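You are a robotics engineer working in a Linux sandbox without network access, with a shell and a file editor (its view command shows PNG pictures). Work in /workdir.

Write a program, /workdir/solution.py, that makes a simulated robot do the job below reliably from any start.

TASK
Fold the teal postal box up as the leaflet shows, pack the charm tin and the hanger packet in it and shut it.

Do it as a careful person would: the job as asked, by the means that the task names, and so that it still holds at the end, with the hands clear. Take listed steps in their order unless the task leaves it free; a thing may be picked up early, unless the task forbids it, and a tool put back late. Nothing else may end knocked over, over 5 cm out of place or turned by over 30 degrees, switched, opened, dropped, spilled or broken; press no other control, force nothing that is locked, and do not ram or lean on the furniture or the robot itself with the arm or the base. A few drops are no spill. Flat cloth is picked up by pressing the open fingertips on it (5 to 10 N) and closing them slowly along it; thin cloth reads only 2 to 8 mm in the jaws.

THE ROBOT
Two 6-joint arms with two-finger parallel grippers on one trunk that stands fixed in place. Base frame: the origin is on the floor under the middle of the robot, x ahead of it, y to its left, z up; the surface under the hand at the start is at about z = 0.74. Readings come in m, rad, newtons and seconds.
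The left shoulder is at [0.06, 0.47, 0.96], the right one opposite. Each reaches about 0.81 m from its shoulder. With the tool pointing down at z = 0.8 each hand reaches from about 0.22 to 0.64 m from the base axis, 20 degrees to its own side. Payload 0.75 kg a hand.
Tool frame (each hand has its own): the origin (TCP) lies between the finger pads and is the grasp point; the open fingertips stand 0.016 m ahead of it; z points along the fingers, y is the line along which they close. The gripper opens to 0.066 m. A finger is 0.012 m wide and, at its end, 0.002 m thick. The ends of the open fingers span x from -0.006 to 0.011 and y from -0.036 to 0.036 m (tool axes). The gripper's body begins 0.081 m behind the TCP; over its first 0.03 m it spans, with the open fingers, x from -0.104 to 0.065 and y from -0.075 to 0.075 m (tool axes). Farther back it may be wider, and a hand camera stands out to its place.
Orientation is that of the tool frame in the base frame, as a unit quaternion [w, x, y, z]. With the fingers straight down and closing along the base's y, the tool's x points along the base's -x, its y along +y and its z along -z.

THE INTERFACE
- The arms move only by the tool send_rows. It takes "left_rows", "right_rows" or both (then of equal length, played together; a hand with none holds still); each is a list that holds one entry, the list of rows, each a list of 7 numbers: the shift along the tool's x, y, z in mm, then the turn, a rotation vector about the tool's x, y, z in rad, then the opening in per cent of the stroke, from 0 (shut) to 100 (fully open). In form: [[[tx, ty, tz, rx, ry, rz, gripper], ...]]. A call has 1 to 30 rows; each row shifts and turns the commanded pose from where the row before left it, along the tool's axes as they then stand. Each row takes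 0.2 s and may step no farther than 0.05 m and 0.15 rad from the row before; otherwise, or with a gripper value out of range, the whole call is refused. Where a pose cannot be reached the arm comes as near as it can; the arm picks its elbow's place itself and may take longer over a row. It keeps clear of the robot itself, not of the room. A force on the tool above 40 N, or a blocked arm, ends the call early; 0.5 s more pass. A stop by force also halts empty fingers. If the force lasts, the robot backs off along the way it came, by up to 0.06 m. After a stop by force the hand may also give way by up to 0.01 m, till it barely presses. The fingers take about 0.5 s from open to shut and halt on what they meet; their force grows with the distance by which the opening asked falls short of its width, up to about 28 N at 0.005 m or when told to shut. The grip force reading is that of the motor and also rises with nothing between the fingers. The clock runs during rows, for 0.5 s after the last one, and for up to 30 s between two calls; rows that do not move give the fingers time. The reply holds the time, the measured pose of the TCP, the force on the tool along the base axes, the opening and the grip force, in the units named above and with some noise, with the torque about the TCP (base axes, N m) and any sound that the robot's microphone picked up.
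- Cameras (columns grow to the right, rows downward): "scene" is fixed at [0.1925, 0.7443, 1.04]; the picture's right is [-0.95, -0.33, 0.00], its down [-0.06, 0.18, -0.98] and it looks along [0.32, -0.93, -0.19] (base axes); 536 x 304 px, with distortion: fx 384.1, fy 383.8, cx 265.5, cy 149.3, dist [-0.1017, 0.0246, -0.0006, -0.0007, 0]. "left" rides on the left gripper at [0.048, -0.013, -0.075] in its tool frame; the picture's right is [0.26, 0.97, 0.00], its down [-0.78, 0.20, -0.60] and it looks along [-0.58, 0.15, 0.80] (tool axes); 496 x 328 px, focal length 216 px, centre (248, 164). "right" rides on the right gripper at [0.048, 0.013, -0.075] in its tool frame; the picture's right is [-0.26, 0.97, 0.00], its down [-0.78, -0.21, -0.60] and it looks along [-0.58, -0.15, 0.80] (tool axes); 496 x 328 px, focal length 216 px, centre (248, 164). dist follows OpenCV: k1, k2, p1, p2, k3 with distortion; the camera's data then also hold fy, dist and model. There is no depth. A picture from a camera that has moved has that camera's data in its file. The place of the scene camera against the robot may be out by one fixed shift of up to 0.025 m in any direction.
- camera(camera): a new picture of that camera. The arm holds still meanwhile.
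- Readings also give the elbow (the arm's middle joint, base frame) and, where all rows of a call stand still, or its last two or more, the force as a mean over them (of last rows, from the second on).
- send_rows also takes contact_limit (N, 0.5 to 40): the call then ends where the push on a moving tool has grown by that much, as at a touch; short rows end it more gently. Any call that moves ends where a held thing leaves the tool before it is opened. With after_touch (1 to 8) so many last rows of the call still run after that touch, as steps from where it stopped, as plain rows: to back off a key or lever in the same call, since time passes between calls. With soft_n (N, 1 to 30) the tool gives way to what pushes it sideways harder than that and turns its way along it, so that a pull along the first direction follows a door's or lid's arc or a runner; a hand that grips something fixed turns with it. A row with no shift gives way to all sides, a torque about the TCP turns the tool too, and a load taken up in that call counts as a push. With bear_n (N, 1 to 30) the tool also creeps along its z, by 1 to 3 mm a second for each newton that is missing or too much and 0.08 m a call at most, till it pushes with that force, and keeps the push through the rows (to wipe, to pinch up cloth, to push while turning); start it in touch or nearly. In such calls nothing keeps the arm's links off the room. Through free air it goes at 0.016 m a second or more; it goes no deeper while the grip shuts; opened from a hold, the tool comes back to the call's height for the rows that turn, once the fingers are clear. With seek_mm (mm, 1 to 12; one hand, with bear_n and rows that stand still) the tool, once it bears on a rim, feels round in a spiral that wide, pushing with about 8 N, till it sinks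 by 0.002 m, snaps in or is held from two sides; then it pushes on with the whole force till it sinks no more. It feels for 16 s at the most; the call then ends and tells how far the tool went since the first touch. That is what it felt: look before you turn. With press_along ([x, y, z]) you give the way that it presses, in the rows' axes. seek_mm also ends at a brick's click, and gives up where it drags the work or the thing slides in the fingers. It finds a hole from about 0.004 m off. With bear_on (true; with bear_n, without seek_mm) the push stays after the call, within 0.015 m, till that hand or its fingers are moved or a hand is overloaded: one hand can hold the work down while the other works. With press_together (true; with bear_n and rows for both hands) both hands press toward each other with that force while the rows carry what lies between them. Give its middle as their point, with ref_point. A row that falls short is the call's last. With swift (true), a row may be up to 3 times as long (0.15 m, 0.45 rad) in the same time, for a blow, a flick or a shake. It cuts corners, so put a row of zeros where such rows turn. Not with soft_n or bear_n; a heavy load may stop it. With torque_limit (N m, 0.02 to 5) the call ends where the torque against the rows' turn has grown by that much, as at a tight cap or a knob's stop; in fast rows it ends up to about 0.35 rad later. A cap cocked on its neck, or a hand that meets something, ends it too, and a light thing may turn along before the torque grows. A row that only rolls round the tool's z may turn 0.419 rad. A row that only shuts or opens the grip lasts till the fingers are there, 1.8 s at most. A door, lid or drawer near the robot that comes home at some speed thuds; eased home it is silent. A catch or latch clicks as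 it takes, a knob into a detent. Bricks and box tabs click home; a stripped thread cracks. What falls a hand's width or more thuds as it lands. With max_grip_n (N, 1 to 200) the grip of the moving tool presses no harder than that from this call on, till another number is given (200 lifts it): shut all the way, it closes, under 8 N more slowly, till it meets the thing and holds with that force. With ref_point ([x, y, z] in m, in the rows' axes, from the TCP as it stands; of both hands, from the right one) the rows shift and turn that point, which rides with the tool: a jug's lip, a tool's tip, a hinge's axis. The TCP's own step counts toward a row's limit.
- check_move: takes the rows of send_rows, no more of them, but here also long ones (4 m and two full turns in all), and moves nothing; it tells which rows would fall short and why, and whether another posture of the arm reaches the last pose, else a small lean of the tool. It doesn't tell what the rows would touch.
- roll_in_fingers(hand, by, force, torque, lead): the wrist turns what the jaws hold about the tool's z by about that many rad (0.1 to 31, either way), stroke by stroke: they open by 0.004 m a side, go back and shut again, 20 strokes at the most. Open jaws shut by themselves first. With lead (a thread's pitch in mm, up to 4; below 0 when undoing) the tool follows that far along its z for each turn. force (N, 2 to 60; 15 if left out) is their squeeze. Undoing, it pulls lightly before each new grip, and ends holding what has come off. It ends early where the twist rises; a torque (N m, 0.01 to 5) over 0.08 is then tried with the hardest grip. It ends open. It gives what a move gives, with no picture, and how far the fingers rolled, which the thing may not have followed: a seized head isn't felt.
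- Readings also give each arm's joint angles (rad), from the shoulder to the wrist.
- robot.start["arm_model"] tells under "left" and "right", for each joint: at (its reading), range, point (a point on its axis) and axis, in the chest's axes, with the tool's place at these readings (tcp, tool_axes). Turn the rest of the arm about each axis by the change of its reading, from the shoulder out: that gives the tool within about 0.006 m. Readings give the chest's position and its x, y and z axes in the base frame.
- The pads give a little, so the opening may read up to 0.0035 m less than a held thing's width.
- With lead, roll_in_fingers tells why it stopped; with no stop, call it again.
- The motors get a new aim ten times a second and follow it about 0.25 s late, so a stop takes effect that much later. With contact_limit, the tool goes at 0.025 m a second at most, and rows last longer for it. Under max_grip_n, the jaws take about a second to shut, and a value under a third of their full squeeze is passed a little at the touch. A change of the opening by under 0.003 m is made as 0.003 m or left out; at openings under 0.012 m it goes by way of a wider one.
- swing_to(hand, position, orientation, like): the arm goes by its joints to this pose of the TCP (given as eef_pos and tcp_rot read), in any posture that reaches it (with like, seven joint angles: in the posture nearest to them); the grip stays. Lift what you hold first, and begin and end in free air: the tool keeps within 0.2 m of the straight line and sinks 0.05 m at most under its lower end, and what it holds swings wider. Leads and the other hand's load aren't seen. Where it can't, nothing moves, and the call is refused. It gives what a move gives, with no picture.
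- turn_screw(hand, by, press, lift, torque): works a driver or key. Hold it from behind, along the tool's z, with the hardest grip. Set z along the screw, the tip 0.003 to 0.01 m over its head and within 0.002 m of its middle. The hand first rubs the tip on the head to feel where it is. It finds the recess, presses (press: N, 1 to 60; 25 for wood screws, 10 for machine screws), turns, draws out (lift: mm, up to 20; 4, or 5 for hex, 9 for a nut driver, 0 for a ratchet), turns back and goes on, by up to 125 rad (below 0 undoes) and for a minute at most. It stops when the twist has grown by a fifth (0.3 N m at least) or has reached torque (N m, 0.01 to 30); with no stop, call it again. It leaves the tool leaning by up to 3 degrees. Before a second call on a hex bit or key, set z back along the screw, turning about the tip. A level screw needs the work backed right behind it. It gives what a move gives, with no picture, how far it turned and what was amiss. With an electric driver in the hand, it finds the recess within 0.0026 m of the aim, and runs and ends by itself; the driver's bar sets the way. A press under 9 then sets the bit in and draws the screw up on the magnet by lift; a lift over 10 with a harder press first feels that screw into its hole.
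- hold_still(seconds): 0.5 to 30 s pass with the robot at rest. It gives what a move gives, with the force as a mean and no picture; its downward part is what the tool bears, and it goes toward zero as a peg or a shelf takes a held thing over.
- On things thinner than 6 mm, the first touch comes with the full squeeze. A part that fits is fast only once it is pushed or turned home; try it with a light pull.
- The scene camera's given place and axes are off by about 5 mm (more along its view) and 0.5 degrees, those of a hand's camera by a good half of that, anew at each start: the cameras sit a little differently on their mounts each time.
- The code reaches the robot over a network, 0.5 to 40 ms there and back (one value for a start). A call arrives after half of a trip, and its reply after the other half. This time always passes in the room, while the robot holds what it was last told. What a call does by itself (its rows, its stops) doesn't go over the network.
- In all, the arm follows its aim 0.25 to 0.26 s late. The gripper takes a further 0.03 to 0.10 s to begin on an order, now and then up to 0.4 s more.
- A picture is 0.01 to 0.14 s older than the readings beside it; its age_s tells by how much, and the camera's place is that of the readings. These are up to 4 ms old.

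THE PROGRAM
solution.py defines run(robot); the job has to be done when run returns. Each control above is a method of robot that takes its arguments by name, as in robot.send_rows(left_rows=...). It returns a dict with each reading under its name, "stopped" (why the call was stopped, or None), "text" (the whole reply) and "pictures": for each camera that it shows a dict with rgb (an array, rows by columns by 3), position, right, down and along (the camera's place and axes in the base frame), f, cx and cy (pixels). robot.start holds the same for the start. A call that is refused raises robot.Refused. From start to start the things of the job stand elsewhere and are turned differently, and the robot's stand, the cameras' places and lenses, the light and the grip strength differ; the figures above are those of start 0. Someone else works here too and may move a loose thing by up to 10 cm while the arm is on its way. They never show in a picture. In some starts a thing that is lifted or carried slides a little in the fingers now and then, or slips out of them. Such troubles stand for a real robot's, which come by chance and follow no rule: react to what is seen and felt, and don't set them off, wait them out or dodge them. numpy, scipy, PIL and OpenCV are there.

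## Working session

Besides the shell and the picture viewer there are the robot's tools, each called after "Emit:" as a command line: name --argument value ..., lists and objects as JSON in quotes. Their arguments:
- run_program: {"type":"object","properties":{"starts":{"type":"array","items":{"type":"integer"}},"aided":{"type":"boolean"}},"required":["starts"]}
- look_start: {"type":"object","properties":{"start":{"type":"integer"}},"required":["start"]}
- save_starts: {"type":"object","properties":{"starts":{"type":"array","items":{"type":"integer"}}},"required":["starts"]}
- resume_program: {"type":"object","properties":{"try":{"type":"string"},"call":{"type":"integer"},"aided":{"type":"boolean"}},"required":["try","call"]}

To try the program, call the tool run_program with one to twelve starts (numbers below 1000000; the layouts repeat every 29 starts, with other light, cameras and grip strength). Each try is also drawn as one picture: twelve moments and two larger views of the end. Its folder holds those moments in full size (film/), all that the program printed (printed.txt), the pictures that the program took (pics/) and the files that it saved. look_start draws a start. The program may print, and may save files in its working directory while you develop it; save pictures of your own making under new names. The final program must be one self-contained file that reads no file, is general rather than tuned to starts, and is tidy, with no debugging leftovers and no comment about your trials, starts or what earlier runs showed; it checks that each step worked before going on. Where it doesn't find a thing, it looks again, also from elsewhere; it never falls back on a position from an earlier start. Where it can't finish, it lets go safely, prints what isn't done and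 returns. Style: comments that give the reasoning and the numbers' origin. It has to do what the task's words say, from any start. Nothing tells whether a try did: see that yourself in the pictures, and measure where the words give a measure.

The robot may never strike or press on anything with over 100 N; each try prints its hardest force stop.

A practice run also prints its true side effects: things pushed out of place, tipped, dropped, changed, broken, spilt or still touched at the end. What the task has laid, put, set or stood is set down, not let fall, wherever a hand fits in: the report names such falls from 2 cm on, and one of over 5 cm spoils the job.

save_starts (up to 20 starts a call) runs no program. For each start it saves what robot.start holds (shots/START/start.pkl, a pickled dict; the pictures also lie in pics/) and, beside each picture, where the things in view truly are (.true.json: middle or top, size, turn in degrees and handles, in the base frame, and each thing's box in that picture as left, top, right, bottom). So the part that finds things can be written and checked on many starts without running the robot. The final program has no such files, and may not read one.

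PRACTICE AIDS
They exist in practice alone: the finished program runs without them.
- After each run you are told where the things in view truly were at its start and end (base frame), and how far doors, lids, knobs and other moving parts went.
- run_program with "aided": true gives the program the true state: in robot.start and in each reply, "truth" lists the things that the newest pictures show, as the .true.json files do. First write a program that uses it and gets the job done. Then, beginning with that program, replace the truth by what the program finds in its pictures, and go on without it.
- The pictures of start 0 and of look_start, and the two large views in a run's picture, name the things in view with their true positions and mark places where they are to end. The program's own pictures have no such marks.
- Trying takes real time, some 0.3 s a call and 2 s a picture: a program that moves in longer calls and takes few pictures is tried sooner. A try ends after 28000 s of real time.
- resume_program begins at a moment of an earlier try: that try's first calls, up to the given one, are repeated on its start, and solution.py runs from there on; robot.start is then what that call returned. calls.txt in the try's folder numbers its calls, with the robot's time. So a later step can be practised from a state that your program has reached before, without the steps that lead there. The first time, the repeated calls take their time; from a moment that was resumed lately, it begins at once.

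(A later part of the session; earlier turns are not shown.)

```bash
cd /workdir; ls; cat mk.sh; wc -l src/*.py tmp/*.py
```

```text
mk.sh
pics
runs
shots
show.py
solution.py
src
start0
tmp
cd /workdir; cat src/[a-y]_*.py src/z_dev.py "$@" > solution.py; python3 -c "import ast;ast.parse(open('solution.py').read())"
   111 src/a_base.py
   181 src/b_model.py
   301 src/c_see.py
   228 src/d_rig.py
    43 src/e_room.py
   550 src/f_job.py
   114 src/z_dev.py
    60 tmp/b_rig0.py
    38 tmp/cal.py
     9 tmp/e.py
    26 tmp/e1.py
    14 tmp/e2.py
    12 tmp/e3.py
    69 tmp/fing.py
    72 tmp/fit0.py
    17 tmp/fk.py
    27 tmp/fr.py
    25 tmp/fr2.py
    37 tmp/fr3.py
    13 tmp/grid.py
    30 tmp/kin.py
     7 tmp/lg.py
     5 tmp/off.py
    48 tmp/p.py
    17 tmp/rect.py
     9 tmp/t.py
    22 tmp/top.py
    23 tmp/vv.py
  2108 total
```

```bash
cd /workdir; cat src/a_base.py src/b_model.py
```

```text
from functools import lru_cache
from itertools import permutations, product

import numpy as np
import cv2
from scipy.spatial.transform import Rotation, Slerp
from scipy.optimize import least_squares
from scipy import ndimage
from scipy.spatial import cKDTree

X, Y, Z = np.eye(3)
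HANDS = ("left", "right")
SHOULDER = {"left": np.array([0.06, 0.47, 0.96]), "right": np.array([0.06, -0.47, 0.96])}
UPPER, FORE, HAND = 0.3058, 0.300, 0.1997
DOWN = np.diag([-1.0, 1.0, -1.0])


def vec(*a):
    return np.array(a, float)


def unit(a):
    return np.asarray(a, float) / np.linalg.norm(a)


def wrap(angle):
    return (angle + np.pi) % (2 * np.pi) - np.pi


def rot(axis, deg):
    return Rotation.from_rotvec(unit(axis) * np.radians(deg)).as_matrix()


def expm(rv):
    return cv2.Rodrigues(np.asarray(rv, float))[0]


def logm(R):
    return Rotation.from_matrix(R).as_rotvec()


def from_quat(q):
    return Rotation.from_quat([q[1], q[2], q[3], q[0]]).as_matrix()


def to_quat(R):
    q = Rotation.from_matrix(R).as_quat()
    return [float(q[3]), float(q[0]), float(q[1]), float(q[2])]


def frame(z, x=None, y=None):
    z = unit(z)
    if x is not None:
        y = unit(np.cross(z, x))
    else:
        y = unit(y - z * np.dot(y, z))
    return np.column_stack([np.cross(y, z), y, z])


def ry(a):
    c, s = np.cos(a), np.sin(a)
    return np.array([[c, 0, s], [0, 1, 0], [-s, 0, c]])


def rz(a):
    c, s = np.cos(a), np.sin(a)
    return np.array([[c, -s, 0], [s, c, 0], [0, 0, 1]])


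def rx(a):
    c, s = np.cos(a), np.sin(a)
    return np.array([[1, 0, 0], [0, c, -s], [0, s, c]])


SIGN = {"left": -1.0, "right": 1.0}
KNEE = 0.196


def fk(hand, q, full=False):
    s = SIGN[hand]
    A = rz(s * q[0])
    elbow = SHOULDER[hand] + A @ ry(q[1] + KNEE) @ Z * UPPER
    B = A @ ry(q[1] + q[2])
    wrist = elbow + B @ Z * FORE
    C = B @ rz(s * q[3]) @ ry(q[4])
    R = C @ rz(s * q[5])
    p = wrist + R[:, 2] * HAND
    if full:
        axes = np.array([s * Z, A[:, 1], A[:, 1], s * B[:, 2], C[:, 1], s * C[:, 2]])
        pts = np.array([SHOULDER[hand], SHOULDER[hand], elbow, wrist, wrist, wrist])
        return p, R, axes, pts
    return p, R


def ik(hand, p, R, flip=False):
    s = SIGN[hand]
    w = p - R[:, 2] * HAND - SHOULDER[hand]
    d = np.linalg.norm(w)
    dd = min(d, UPPER + FORE - 1e-6)
    phi = np.arctan2(w[1], w[0])
    pitch = np.arctan2(np.hypot(w[0], w[1]), w[2])
    a = np.arccos((UPPER**2 + dd**2 - FORE**2) / (2 * UPPER * dd))
    b = np.arccos((FORE**2 + dd**2 - UPPER**2) / (2 * FORE * dd))
    q1 = pitch - a - KNEE
    q2 = pitch + b - q1
    W = (rz(phi) @ ry(q1 + q2)).T @ R
    q4 = np.arccos(np.clip(W[2, 2], -1, 1)) * (-1 if flip else 1)
    k = np.sign(q4) or 1
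    q3 = np.arctan2(k * W[1, 2], k * W[0, 2])
    q5 = np.arctan2(k * W[2, 1], -k * W[2, 0])
    return vec(s * phi, q1, q2, s * q3, q4, s * q5), d


# ---------------------------------------------------------------- the box as a chain of panels
TABLE = 0.740
CARD = 0.0028


def _mirror(half):
    return half + [(-u, v) for u, v in half[::-1]]


def _panels():
    out = {"base": (None, (0, 0), (0, 1), _mirror([(76.5, -54.2), (76.5, 54.2)])),
           "front": ("base", (0, -54.2), (0, -1), _mirror([(77.5, -93.2), (77.5, -54.2)])),
           "top": ("front", (0, -93.2), (0, -1), _mirror([(74, -99.9), (74, -93.2)])),
           "inner": ("top", (0, -99.9), (0, -1), _mirror([(71, -137), (74, -99.9)])),
           "back": ("base", (0, 54.2), (0, 1), _mirror([(76.5, 54.2), (76.5, 93.1)])),
           "lid": ("back", (0, 93.1), (0, 1), _mirror([(72, 93.1), (72, 191.1)])),
           "flap": ("lid", (0, 191.1), (0, 1), _mirror([(66.7, 191.1), (55.5, 221.3)]))}
    for tag, s in (("R", 1), ("L", -1)):
        def own(pts):
            return [(s * u, v) for u, v in pts[::s]]
        out["side" + tag] = ("base", (s * 76.5, 0), (s, 0),
                             own([(76.5, -50.7), (115.5, -50.7), (115.5, 50.7), (76.5, 50.7)]))
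        out["fear" + tag] = ("side" + tag, (s * 96.7, -50.7), (0, -1),
                             own([(79.3, -100), (104, -100), (113.8, -81), (113.8, -50.7), (79.3, -50.7)]))
        out["bear" + tag] = ("side" + tag, (s * 96.7, 50.7), (0, 1),
                             own([(79.3, 50.7), (113.8, 50.7), (113.8, 78), (104, 97), (79.3, 97)]))
        out["wing" + tag] = ("lid", (s * 72, 142), (s, 0),
                             own([(72, 97), (80, 101.5), (89.5, 109.5), (103.8, 133), (103.8, 171.3), (72, 185)]))
    return out


class Panel:
    def __init__(self, name, parent, hinge, outward, outline):
        self.name, self.parent = name, parent
        self.hinge = vec(*hinge, 0) / 1000
        self.outward = vec(*outward, 0)
        self.axis = np.cross(self.outward, Z)
        self.corners = np.array([(u, v, 0) for u, v in outline], float) / 1000
        along = np.roll(self.corners, -1, 0) - self.corners
        self.lengths = np.linalg.norm(along, axis=1)
        self.along = along / self.lengths[:, None]
        self.normals = np.cross(self.along, Z)


PANELS = {name: Panel(name, *data) for name, data in _panels().items()}
HINGES = [name for name in PANELS if name != "base"]


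def lineage(name):
    return [] if name == "base" else lineage(PANELS[name].parent) + [name]


class Box:
    """Pose of the floor panel's middle (x, y, z, two small tilts, yaw) and the creases' angles."""

    def __init__(self, x, y, yaw):
        self.x = np.zeros(6 + len(HINGES))
        self.x[:6] = x, y, TABLE + CARD / 2, 0, 0, yaw

    def copy(self, **angles):
        other = Box(0, 0, 0)
        other.x = self.x.copy()
        for name, deg in angles.items():
            other[name] = deg
        return other

    def __getitem__(self, name):
        return np.degrees(self.x[6 + HINGES.index(name)])

    def __setitem__(self, name, deg):
        self.x[6 + HINGES.index(name)] = np.radians(deg)

    @property
    def R(self):
        return expm(vec(self.x[3], self.x[4], 0)) @ rz(self.x[5])

    def at(self, u, v, w):
        """Base-frame point from millimetres along, across and above the table."""
        return vec(self.x[0], self.x[1], TABLE) + rz(self.x[5]) @ vec(u, v, w) / 1000

    def dir(self, u, v, w):
        return rz(self.x[5]) @ unit(vec(u, v, w))

    def local(self, p):
        return (np.asarray(p) - vec(self.x[0], self.x[1], TABLE)) @ rz(self.x[5]) * 1000

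    def frames(self):
        out = {"base": (self.R, self.x[:3])}
        for name, angle in zip(HINGES, self.x[6:]):
            panel = PANELS[name]
            R, t = out[panel.parent]
            turn = expm(panel.axis * angle)
            out[name] = (R @ turn, t + R @ (panel.hinge - turn @ panel.hinge))
        return out

    def on(self, name, u, v, w=0):
        """Where the point (u, v) of the flat blank now is, w mm off the panel's inner face side."""
        R, t = self.frames()[name]
        return t + R @ vec(u, v, w) / 1000

    def __str__(self):
        return "(%.4f %.4f %.1f) " % (self.x[0], self.x[1], np.degrees(self.x[5])) + " ".join(
            "%s=%.0f" % (n, self[n]) for n in HINGES if abs(self[n]) > 1.5)


def _edge_samples(step=0.005):
    rows = []
    for k, panel in enumerate(PANELS.values()):
        for a, d, n, length in zip(panel.corners, panel.along, panel.normals, panel.lengths):
            count = int(length / step)
            for s in (np.arange(count) + 0.5) / max(count, 1):
                rows.append([k, *(a + d * length * s), *d, *n])
    rows = np.array(rows)
    return rows[:, 0].astype(int), rows[:, 1:4], rows[:, 4:7], rows[:, 7:10]


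EDGE_PANEL, EDGE_POINT, EDGE_ALONG, EDGE_OUT = _edge_samples()
MOVES = np.array([[hinge in lineage(name) for hinge in HINGES] for name in PANELS])


def cast(frames, origin, rays, grow=0.0):
    """Nearest panel along each ray (-1: none) and its distance in ray lengths."""
    best = np.full(len(rays), np.inf)
    which = np.full(len(rays), -1)
    for k, (name, (R, t)) in enumerate(frames.items()):
        panel = PANELS[name]
        o, d = (origin - t) @ R, rays @ R
        normals = np.vstack([panel.normals, Z, -Z])
        limits = np.r_[(panel.normals * panel.corners).sum(1) + grow, CARD / 2, CARD / 2]
        rate = d @ normals.T
        rate[np.abs(rate) < 1e-9] = 1e-9
        s = (limits - normals @ o) / rate
        enter = np.where(rate < 0, s, -np.inf).max(1)
        leave = np.where(rate > 0, s, np.inf).min(1)
        hit = (enter < leave) & (enter > 0) & (enter < best)
        best[hit], which[hit] = enter[hit], k
    return which, best


# ---------------------------------------------------------------- the fingers
def finger(width, side, back=False):
    """Corners of one finger's tapering end in the tool frame; with back, of the whole finger."""
    pts = [(x, y, 16.1) for x in (-1.4, 8.1) for y in (0.1, 2.8)]
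    pts += [(x, y, -30) for x in (-17.9, 17.9) for y in (4.55, 21.3)]
    if back:
        pts += [(x, y, -52) for x in (-22, 31) for y in (4.5, 25)]
        pts += [(x, y, -74) for x in (-20, 20) for y in (4.5, 25)]
    pts = np.array(pts) / 1000
    pts[:, 1] = side * (pts[:, 1] + width / 2)
    return pts


def cuboid(x, y, z):
    return np.array([(a, b, c) for a in x for b in y for c in z]) / 1000


HAND_BODY = [cuboid((-24, 24), (-75, 75), (-112, -74)), cuboid((-104, -20), (-30, 30), (-150, -100)),
             cuboid((20, 65), (-28, 28), (-100, -68)), cuboid((-32, 32), (-35, 35), (-230, -110))]


def skin(corners, step=0.012):
    """Points all over a block whose eight corners are listed as cuboid lists them."""
    block = corners.reshape(2, 2, 2, 3)
    counts = [int(np.linalg.norm(np.diff(block, axis=k), axis=-1).max() / step) + 2 for k in range(3)]
    s = np.stack(np.meshgrid(*(np.linspace(0, 1, n) for n in counts)), -1).reshape(-1, 3)
    s = s[((s == 0) | (s == 1)).any(1)]
    return np.einsum("ni,nj,nk,ijkc->nc", *(np.column_stack([1 - t, t]) for t in s.T), block)


BODY_SKIN = np.vstack([skin(part) for part in HAND_BODY])


@lru_cache(maxsize=None)
def _shut_finger_skin(side, step):
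    return np.vstack([skin(finger(0, side, True)[k:k + 8], step if k == 0 else 0.008) for k in (0, 4, 8)])


def finger_skin(width, sides=(-1, 1), step=0.006):
    return np.vstack([_shut_finger_skin(s, step) + Y * s * width / 2 for s in sides])
```

```bash
cd /workdir; cat src/c_see.py
```

```text
# ---------------------------------------------------------------- pictures
def sample(image, xy):
    return ndimage.map_coordinates(image, [xy[..., 1], xy[..., 0]], order=1, cval=np.nan)


class View:
    """One picture with the readings that belong to it."""

    def __init__(self, camera, picture, reading):
        self.camera = camera
        self.rgb = np.asarray(picture["rgb"])
        self.size = self.rgb.shape[1::-1]
        self.focal = vec(picture["f"], picture.get("fy", picture["f"]))
        self.centre = vec(picture["cx"], picture["cy"])
        self.dist = np.asarray(picture.get("dist", np.zeros(5)), float)
        axes = np.column_stack([picture["right"], picture["down"], picture["along"]])
        self.given = np.array(picture["position"], float), Rotation.from_matrix(axes).as_matrix()
        self.arms = {h: (np.array(reading[h + "_eef_pos"]), from_quat(reading[h + "_tcp_rot"]),
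                         np.delete(reading[h + "_joint angles"], 2), reading[h + "_grip_width"]) for h in HANDS}
        smooth = cv2.GaussianBlur(self.rgb.astype(np.float32), (0, 0), 0.6)
        self.light = smooth.sum(-1)
        self.teal = (smooth[..., 1] + 0.5 * smooth[..., 2] - 1.5 * smooth[..., 0]) / (self.light + 30)
        self.t, self.R = self.given
        self.slip = np.zeros(6)

    def project(self, points, t=None, R=None):
        q = (points - (self.t if t is None else t)) @ (self.R if R is None else R)
        xy = q[..., :2] / np.maximum(q[..., 2:], 1e-3)
        if self.dist.any():
            k1, k2, p1, p2, _ = self.dist
            x, y = xy[..., 0], xy[..., 1]
            r2 = np.minimum(x * x + y * y, 1.5)
            k = 1 + k1 * r2 + k2 * r2 * r2
            xy = np.stack([x * k + 2 * p1 * x * y + p2 * (r2 + 2 * x * x),
                           y * k + p1 * (r2 + 2 * y * y) + 2 * p2 * x * y], -1)
        return xy * self.focal + self.centre

    def rays(self, pixels):
        seen = (np.asarray(pixels, float) - self.centre) / self.focal
        xy = seen
        for _ in range(5 if self.dist.any() else 0):
            r2 = (xy * xy).sum(-1, keepdims=True)
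            xy = seen / (1 + self.dist[0] * r2 + self.dist[1] * r2 * r2)
        return np.concatenate([xy, np.ones_like(xy[..., :1])], -1) @ self.R.T

    def on_plane(self, pixels, z):
        d = self.rays(pixels)
        return self.t + d * ((z - self.t[2]) / np.minimum(d[..., 2:], -1e-6))


def nominal_mount(hand):
    s = -SIGN[hand]
    along = unit(vec(-0.5762, s * 0.153, 0.8028))
    right = vec(s * 0.2563, 0.9666, 0)
    right = unit(right - along * (right @ along))
    return vec(0.048, -s * 0.0125, -0.075), np.column_stack([right, np.cross(along, right), along])


def find_step(image, xy, normal, reach, usable=None, rising=False):
    """Strongest fall of image along each normal within reach px: offset, size, level before and after."""
    ks = np.arange(-reach - 2.0, reach + 2.01, 0.5)
    line = xy[:, None] + normal[:, None] * ks[None, :, None]
    values = sample(image, line) * (-1 if rising else 1)
    if usable is not None:
        values[~(sample(usable, line) > 0.99)] = np.nan
    fall = np.nan_to_num(values[:, :-8] - values[:, 8:])
    j = (fall * (1 - 0.25 * np.abs(ks[4:-4]) / reach)).argmax(1)
    part = np.take_along_axis(values, j[:, None] + np.arange(9), 1)
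    size = np.nan_to_num(part[:, 0] - part[:, -1])
    share = np.clip((part - part[:, -1:]) / np.maximum(size, 1e-6)[:, None], 0, 1)
    offset = ks[j] + 0.5 * (share.sum(1) - 0.5)
    size[np.isnan(offset)] = 0
    return np.nan_to_num(offset), size, np.nan_to_num(part[:, 0]), np.nan_to_num(part[:, -1])


class Eyes:
    """Joint offsets and camera mounts of this start, and the fit of the box model to pictures."""
    ARM = {"left": 0, "right": 12}
    SCENE, COUNT = 24, 30

    def __init__(self):
        self.x = np.zeros(self.COUNT)
        arm = np.r_[np.radians([2, 1, 1, 5, 2, 3]), [0.003] * 3, [0.004] * 3]
        self.info = np.diag(1 / np.r_[arm, arm, [0.015] * 3, [0.008] * 3] ** 2)

    def offsets(self, hand):
        return self.x[self.ARM[hand]:][:6]

    def mount(self, hand):
        t, R = nominal_mount(hand)
        x = self.x[self.ARM[hand] + 6:][:6]
        return t + x[:3], expm(x[3:]) @ R

    def true_pose(self, hand, p, R, q):
        p0, R0 = fk(hand, q)
        p1, R1 = fk(hand, q + self.offsets(hand))
        turn = R1 @ R0.T
        return p1 + turn @ (p - p0), turn @ R

    def place(self, view):
        """Set the view's camera pose; return how it shifts and turns with each unknown (6 x COUNT)."""
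        J = np.zeros((6, self.COUNT))
        if view.camera == "scene":
            x = self.x[self.SCENE:]
            t, R = view.given[0] + x[:3], expm(x[3:]) @ view.given[1]
            J[:, self.SCENE:] = np.eye(6)
        else:
            h, i = view.camera, self.ARM[view.camera]
            p, Rt = self.true_pose(h, *view.arms[h][:3])
            tm, Rm = self.mount(h)
            t, R = p + Rt @ tm, Rt @ Rm
            _, _, axes, points = fk(h, view.arms[h][2] + self.offsets(h), True)
            J[:3, i:i + 6], J[3:, i:i + 6] = np.cross(axes, t - points).T, axes.T
            J[:3, i + 6:i + 9], J[3:, i + 9:i + 12] = Rt, Rt
        view.t, view.R = t + view.slip[:3], expm(view.slip[3:]) @ R
        return J

    def mask(self, view):
        """1 where the picture isn't covered by the robot's own fingers or hands."""
        self.place(view)
        free = np.ones(view.rgb.shape[:2], np.float32)
        for h in HANDS:
            p, R = self.true_pose(h, *view.arms[h][:3])
            parts = [finger(view.arms[h][3], s, True) for s in (-1, 1)]
            if h != view.camera:
                parts += HAND_BODY
            for part in parts:
                if h == view.camera:
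                    tm, Rm = self.mount(h)
                    hulls = [view.project(part[k], tm, Rm) for k in (slice(0, 8), slice(4, 12), slice(8, 16))]
                    grow = 3
                else:
                    world = p + part @ R.T
                    if ((world - view.t) @ view.R[:, 2]).min() < 0.01:
                        continue
                    hulls, grow = [view.project(world)], 5
                for xy in hulls:
                    hull = cv2.convexHull(np.clip(xy, -5000, 5000).round().astype(np.int32))
                    cv2.fillConvexPoly(free, hull, 0)
                    cv2.polylines(free, [hull], True, 0, grow)
        view.free = free

    def fit_mount(self, hand, views):
        """The fingers' dark outline tells where the camera sits on its hand."""
        i = self.ARM[hand] + 6
        prior = np.diag(self.info)[i:i + 6].copy()
        for reach in (16, 10, 6, 4, 3, 3):
            t, R = self.mount(hand)
            rows, errors = [], []
            for view in views:
                bright = np.log(view.light + 30)
                for side in (-1, 1):
                    corners = finger(view.arms[hand][3], side)
                    xy = view.project(corners, t, R)
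                    hull = cv2.convexHull(xy.astype(np.float32), returnPoints=False)[:, 0]
                    for a, b in np.sort(np.column_stack([hull, np.roll(hull, -1)])):
                        if a > 3 or np.linalg.norm(xy[a] - xy[b]) < 5:
                            continue
                        s = np.linspace(0.25, 0.75, 4) if b < 4 else np.linspace(0.03, 0.85, 10)
                        points = corners[a] + np.outer(s, corners[b] - corners[a])
                        n = unit((xy[b] - xy[a])[::-1] * [1, -1])
                        n = np.tile(n * np.sign(n @ (xy[a] - xy.mean(0))), (len(s), 1))
                        at = view.project(points, t, R)
                        rough, size, _, _ = find_step(bright, at, n, reach, rising=True)
                        fine = find_step(view.light, at + n * rough[:, None], n, 1, rising=True)[0]
                        g = pixel_gradient(view, points, n, t, R)
                        rows.append(-np.hstack([g, np.cross(points - t, g)])[size > 0.6])
                        errors.append((rough + fine)[size > 0.6])
            A, e = np.vstack(rows), np.concatenate(errors)
            step = np.zeros(6)
            for _ in range(6):
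                w = 1 / (1 + ((e - A @ step) / max(0.5, reach / 5)) ** 2) / len(views) / 0.3
                H = (A.T * w) @ A
                step = np.linalg.solve(H + np.diag(prior), (A.T * w) @ e - prior * self.x[i:i + 6])
            self.x[i:i + 6] += step
        self.info[i:i + 6, i:i + 6] += H

    def outline(self, view, box, reach):
        """Compare the box's outline with the picture: offsets in px and their derivatives."""
        frames = box.frames()
        Rs = np.array([f[0] for f in frames.values()])[EDGE_PANEL]
        ts = np.array([f[1] for f in frames.values()])[EDGE_PANEL]
        mid = ts + np.einsum("nij,nj->ni", Rs, EDGE_POINT)
        along = np.einsum("nij,nj->ni", Rs, EDGE_ALONG)
        out = np.einsum("nij,nj->ni", Rs, EDGE_OUT)
        across = np.cross(mid - view.t, along)
        across *= np.sign((across * out).sum(1))[:, None]
        across /= np.linalg.norm(across, axis=1)[:, None]
        points = mid + Rs[:, :, 2] * (np.sign((across * Rs[:, :, 2]).sum(1)) * CARD / 2)[:, None]
        depth = (points - view.t) @ view.R[:, 2]
        xy = view.project(points)
        k = np.flatnonzero((depth > 0.02) & (xy > 2).all(1) & (xy < np.array(view.size) - 3).all(1))
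        k = k[sample(view.free, xy[k]) > 0.99]
        n = (view.project(points[k] + along[k] * 1e-3) - xy[k])[:, ::-1] * [1, -1]
        n /= np.linalg.norm(n, axis=1)[:, None] + 1e-12
        n *= np.sign(((view.project(points[k] + across[k] * 1e-3) - xy[k]) * n).sum(1))[:, None]
        clear = np.ones(len(k), bool)
        for gap in (1.0, 3.5):
            clear &= cast(frames, view.t, view.rays(xy[k] + n * gap))[0] < 0
        k, n = k[clear], n[clear]
        offset, size, inside, outside = find_step(view.teal, xy[k], n, reach, view.free)
        good = (size > 0.15) & (inside > 0.1) & (outside < 0.05)
        expected = len(k)
        k, n, offset = k[good], n[good], offset[good]
        g = pixel_gradient(view, points[k], n, view.t, view.R)
        by_camera = -np.hstack([g, np.cross(points[k] - view.t, g)])
        by_box = np.zeros((len(k), len(box.x)))
        by_box[:, :3], by_box[:, 3:6] = g, np.cross(points[k] - box.x[:3], g)
        for j, name in enumerate(HINGES):
            R, t = frames[name]
            lever = points[k] - (t + R @ PANELS[name].hinge)
            by_box[:, 6 + j] = np.cross(lever, g) @ (R @ PANELS[name].axis) * MOVES[EDGE_PANEL[k], j]
        view.edges = xy[k], n, offset, expected
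        return offset, by_camera, by_box

    def fit(self, views, box, spread, reaches=(8, 5, 3, 2, 2), slip=(0.0005, 0.0015), learn=False):
        """Fit box (and, with learn, the calibration) to the views; spread: the prior's sigmas for box.x."""
        start, start_x = box.x.copy(), self.x.copy()
        box = box.copy()
        nb, nc = len(box.x), self.COUNT
        prior = np.zeros((nb + nc + 6 * len(views),) * 2)
        prior[:nb, :nb] = np.diag(1 / np.asarray(spread) ** 2)
        prior[nb:nb + nc, nb:nb + nc] = self.info * (1 if learn else 1e6)
        prior[nb + nc:, nb + nc:] = np.diag(np.tile(np.repeat(1 / np.square(slip), 3), len(views)))
        for view in views:
            self.mask(view)
        for reach in reaches:
            blocks, errors = [], []
            for i, view in enumerate(views):
                J = self.place(view)
                e, by_camera, by_box = self.outline(view, box, reach)
                A = np.zeros((len(e), len(prior)))
                A[:, :nb], A[:, nb:nb + nc] = by_box, by_camera @ J
                A[:, nb + nc + 6 * i:][:, :6] = by_camera
                blocks.append(A)
                errors.append(e)
            A, e = np.vstack(blocks), np.concatenate(errors)
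            now = np.concatenate([box.x - start, self.x - start_x] + [view.slip for view in views])
            step = np.zeros(len(prior))
            for scale in np.array([1.5, 1, 0.6, 0.4, 0.3]) * max(reach, 2):
                w = 1 / (1 + ((e - A @ step) / scale) ** 2) ** 2
                H = (A.T * w) @ A + prior
                step = np.linalg.solve(H, (A.T * w) @ e - prior @ now)
            box.x += step[:nb]
            self.x += step[nb:nb + nc]
            for i, view in enumerate(views):
                view.slip = view.slip + step[nb + nc + 6 * i:][:6]
        cov = np.linalg.inv(H)
        if learn:
            self.info = np.linalg.inv(cov[nb:nb + nc, nb:nb + nc])
        box.sigma = np.sqrt(np.diag(cov)[:nb])
        for view in views:
            self.place(view)
            view.matched = int((np.abs(self.outline(view, box, 2)[0]) < 1.2).sum())
            view.expected = view.edges[3]
        box.match = sum(v.matched for v in views) / max(1, sum(v.expected for v in views))
        return box


def pixel_gradient(view, points, normals, t, R):
    """How many px each point's image moves along its normal for a metre of the point's motion."""
    base = view.project(points, t, R)
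    return np.column_stack([((view.project(points + d * 1e-4, t, R) - base) * normals).sum(1) for d in np.eye(3)]) * 1e4


def spread(shift=0.003, yaw=1.0, others=0.01, **creases):
    """Prior sigmas: metres for the place on the table, degrees for yaw and creases."""
    return np.r_[shift, shift, 1e-4, 1e-3, 1e-3, np.radians([yaw] + [creases.get(n, others) for n in HINGES])]


def search_blank(views, near=None, radius=0.1, turns=range(0, 360, 4), cell=0.004):
    """Lay the flat blank's shape over the pictures, warped onto the table: (score, Box)."""
    centre = vec(0.4, 0) if near is None else near.x[:2]
    half = int((radius + 0.24) / cell)
    grid = np.arange(-half, half + 1) * cell
    gx, gy = np.meshgrid(centre[0] + grid, centre[1] + grid)
    points = np.stack([gx, gy, np.full_like(gx, TABLE + CARD)], -1)
    votes, voters = np.zeros(gx.shape, np.float32), np.zeros(gx.shape, np.float32)
    for view in views:
        xy = view.project(points)
        teal, light = sample(view.teal, xy), sample(view.light, xy)
        known = (sample(view.free, xy) > 0.99) & ((points - view.t) @ view.R[:, 2] > 0.02)
        vote = np.where(known & (teal > 0.17), 1.0, np.where(known & (light > 150), -1.0, 0.0))
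        votes += vote
        voters += np.abs(vote)
    evidence = votes / np.maximum(voters, 1)
    size = int(0.24 / cell)
    best = (-np.inf, None)
    flat = [p for n, p in PANELS.items() if near is None or all(abs(near[m]) < 20 for m in lineage(n))]
    for deg in turns:
        yaw = np.radians(deg) + (0 if near is None else near.x[5])
        shape = np.zeros((2 * size + 1,) * 2, np.float32)
        for panel in flat:
            cv2.fillConvexPoly(shape, ((panel.corners @ rz(yaw).T)[:, :2] / cell * 16 + size * 16).astype(np.int32),
                               1, shift=4)
        _, score, _, (i, j) = cv2.minMaxLoc(cv2.matchTemplate(evidence, shape, cv2.TM_CCORR))
        if score / shape.sum() > best[0]:
            best = score / shape.sum(), Box(gx[0, i + size], gy[j + size, 0], yaw)
    return best
```

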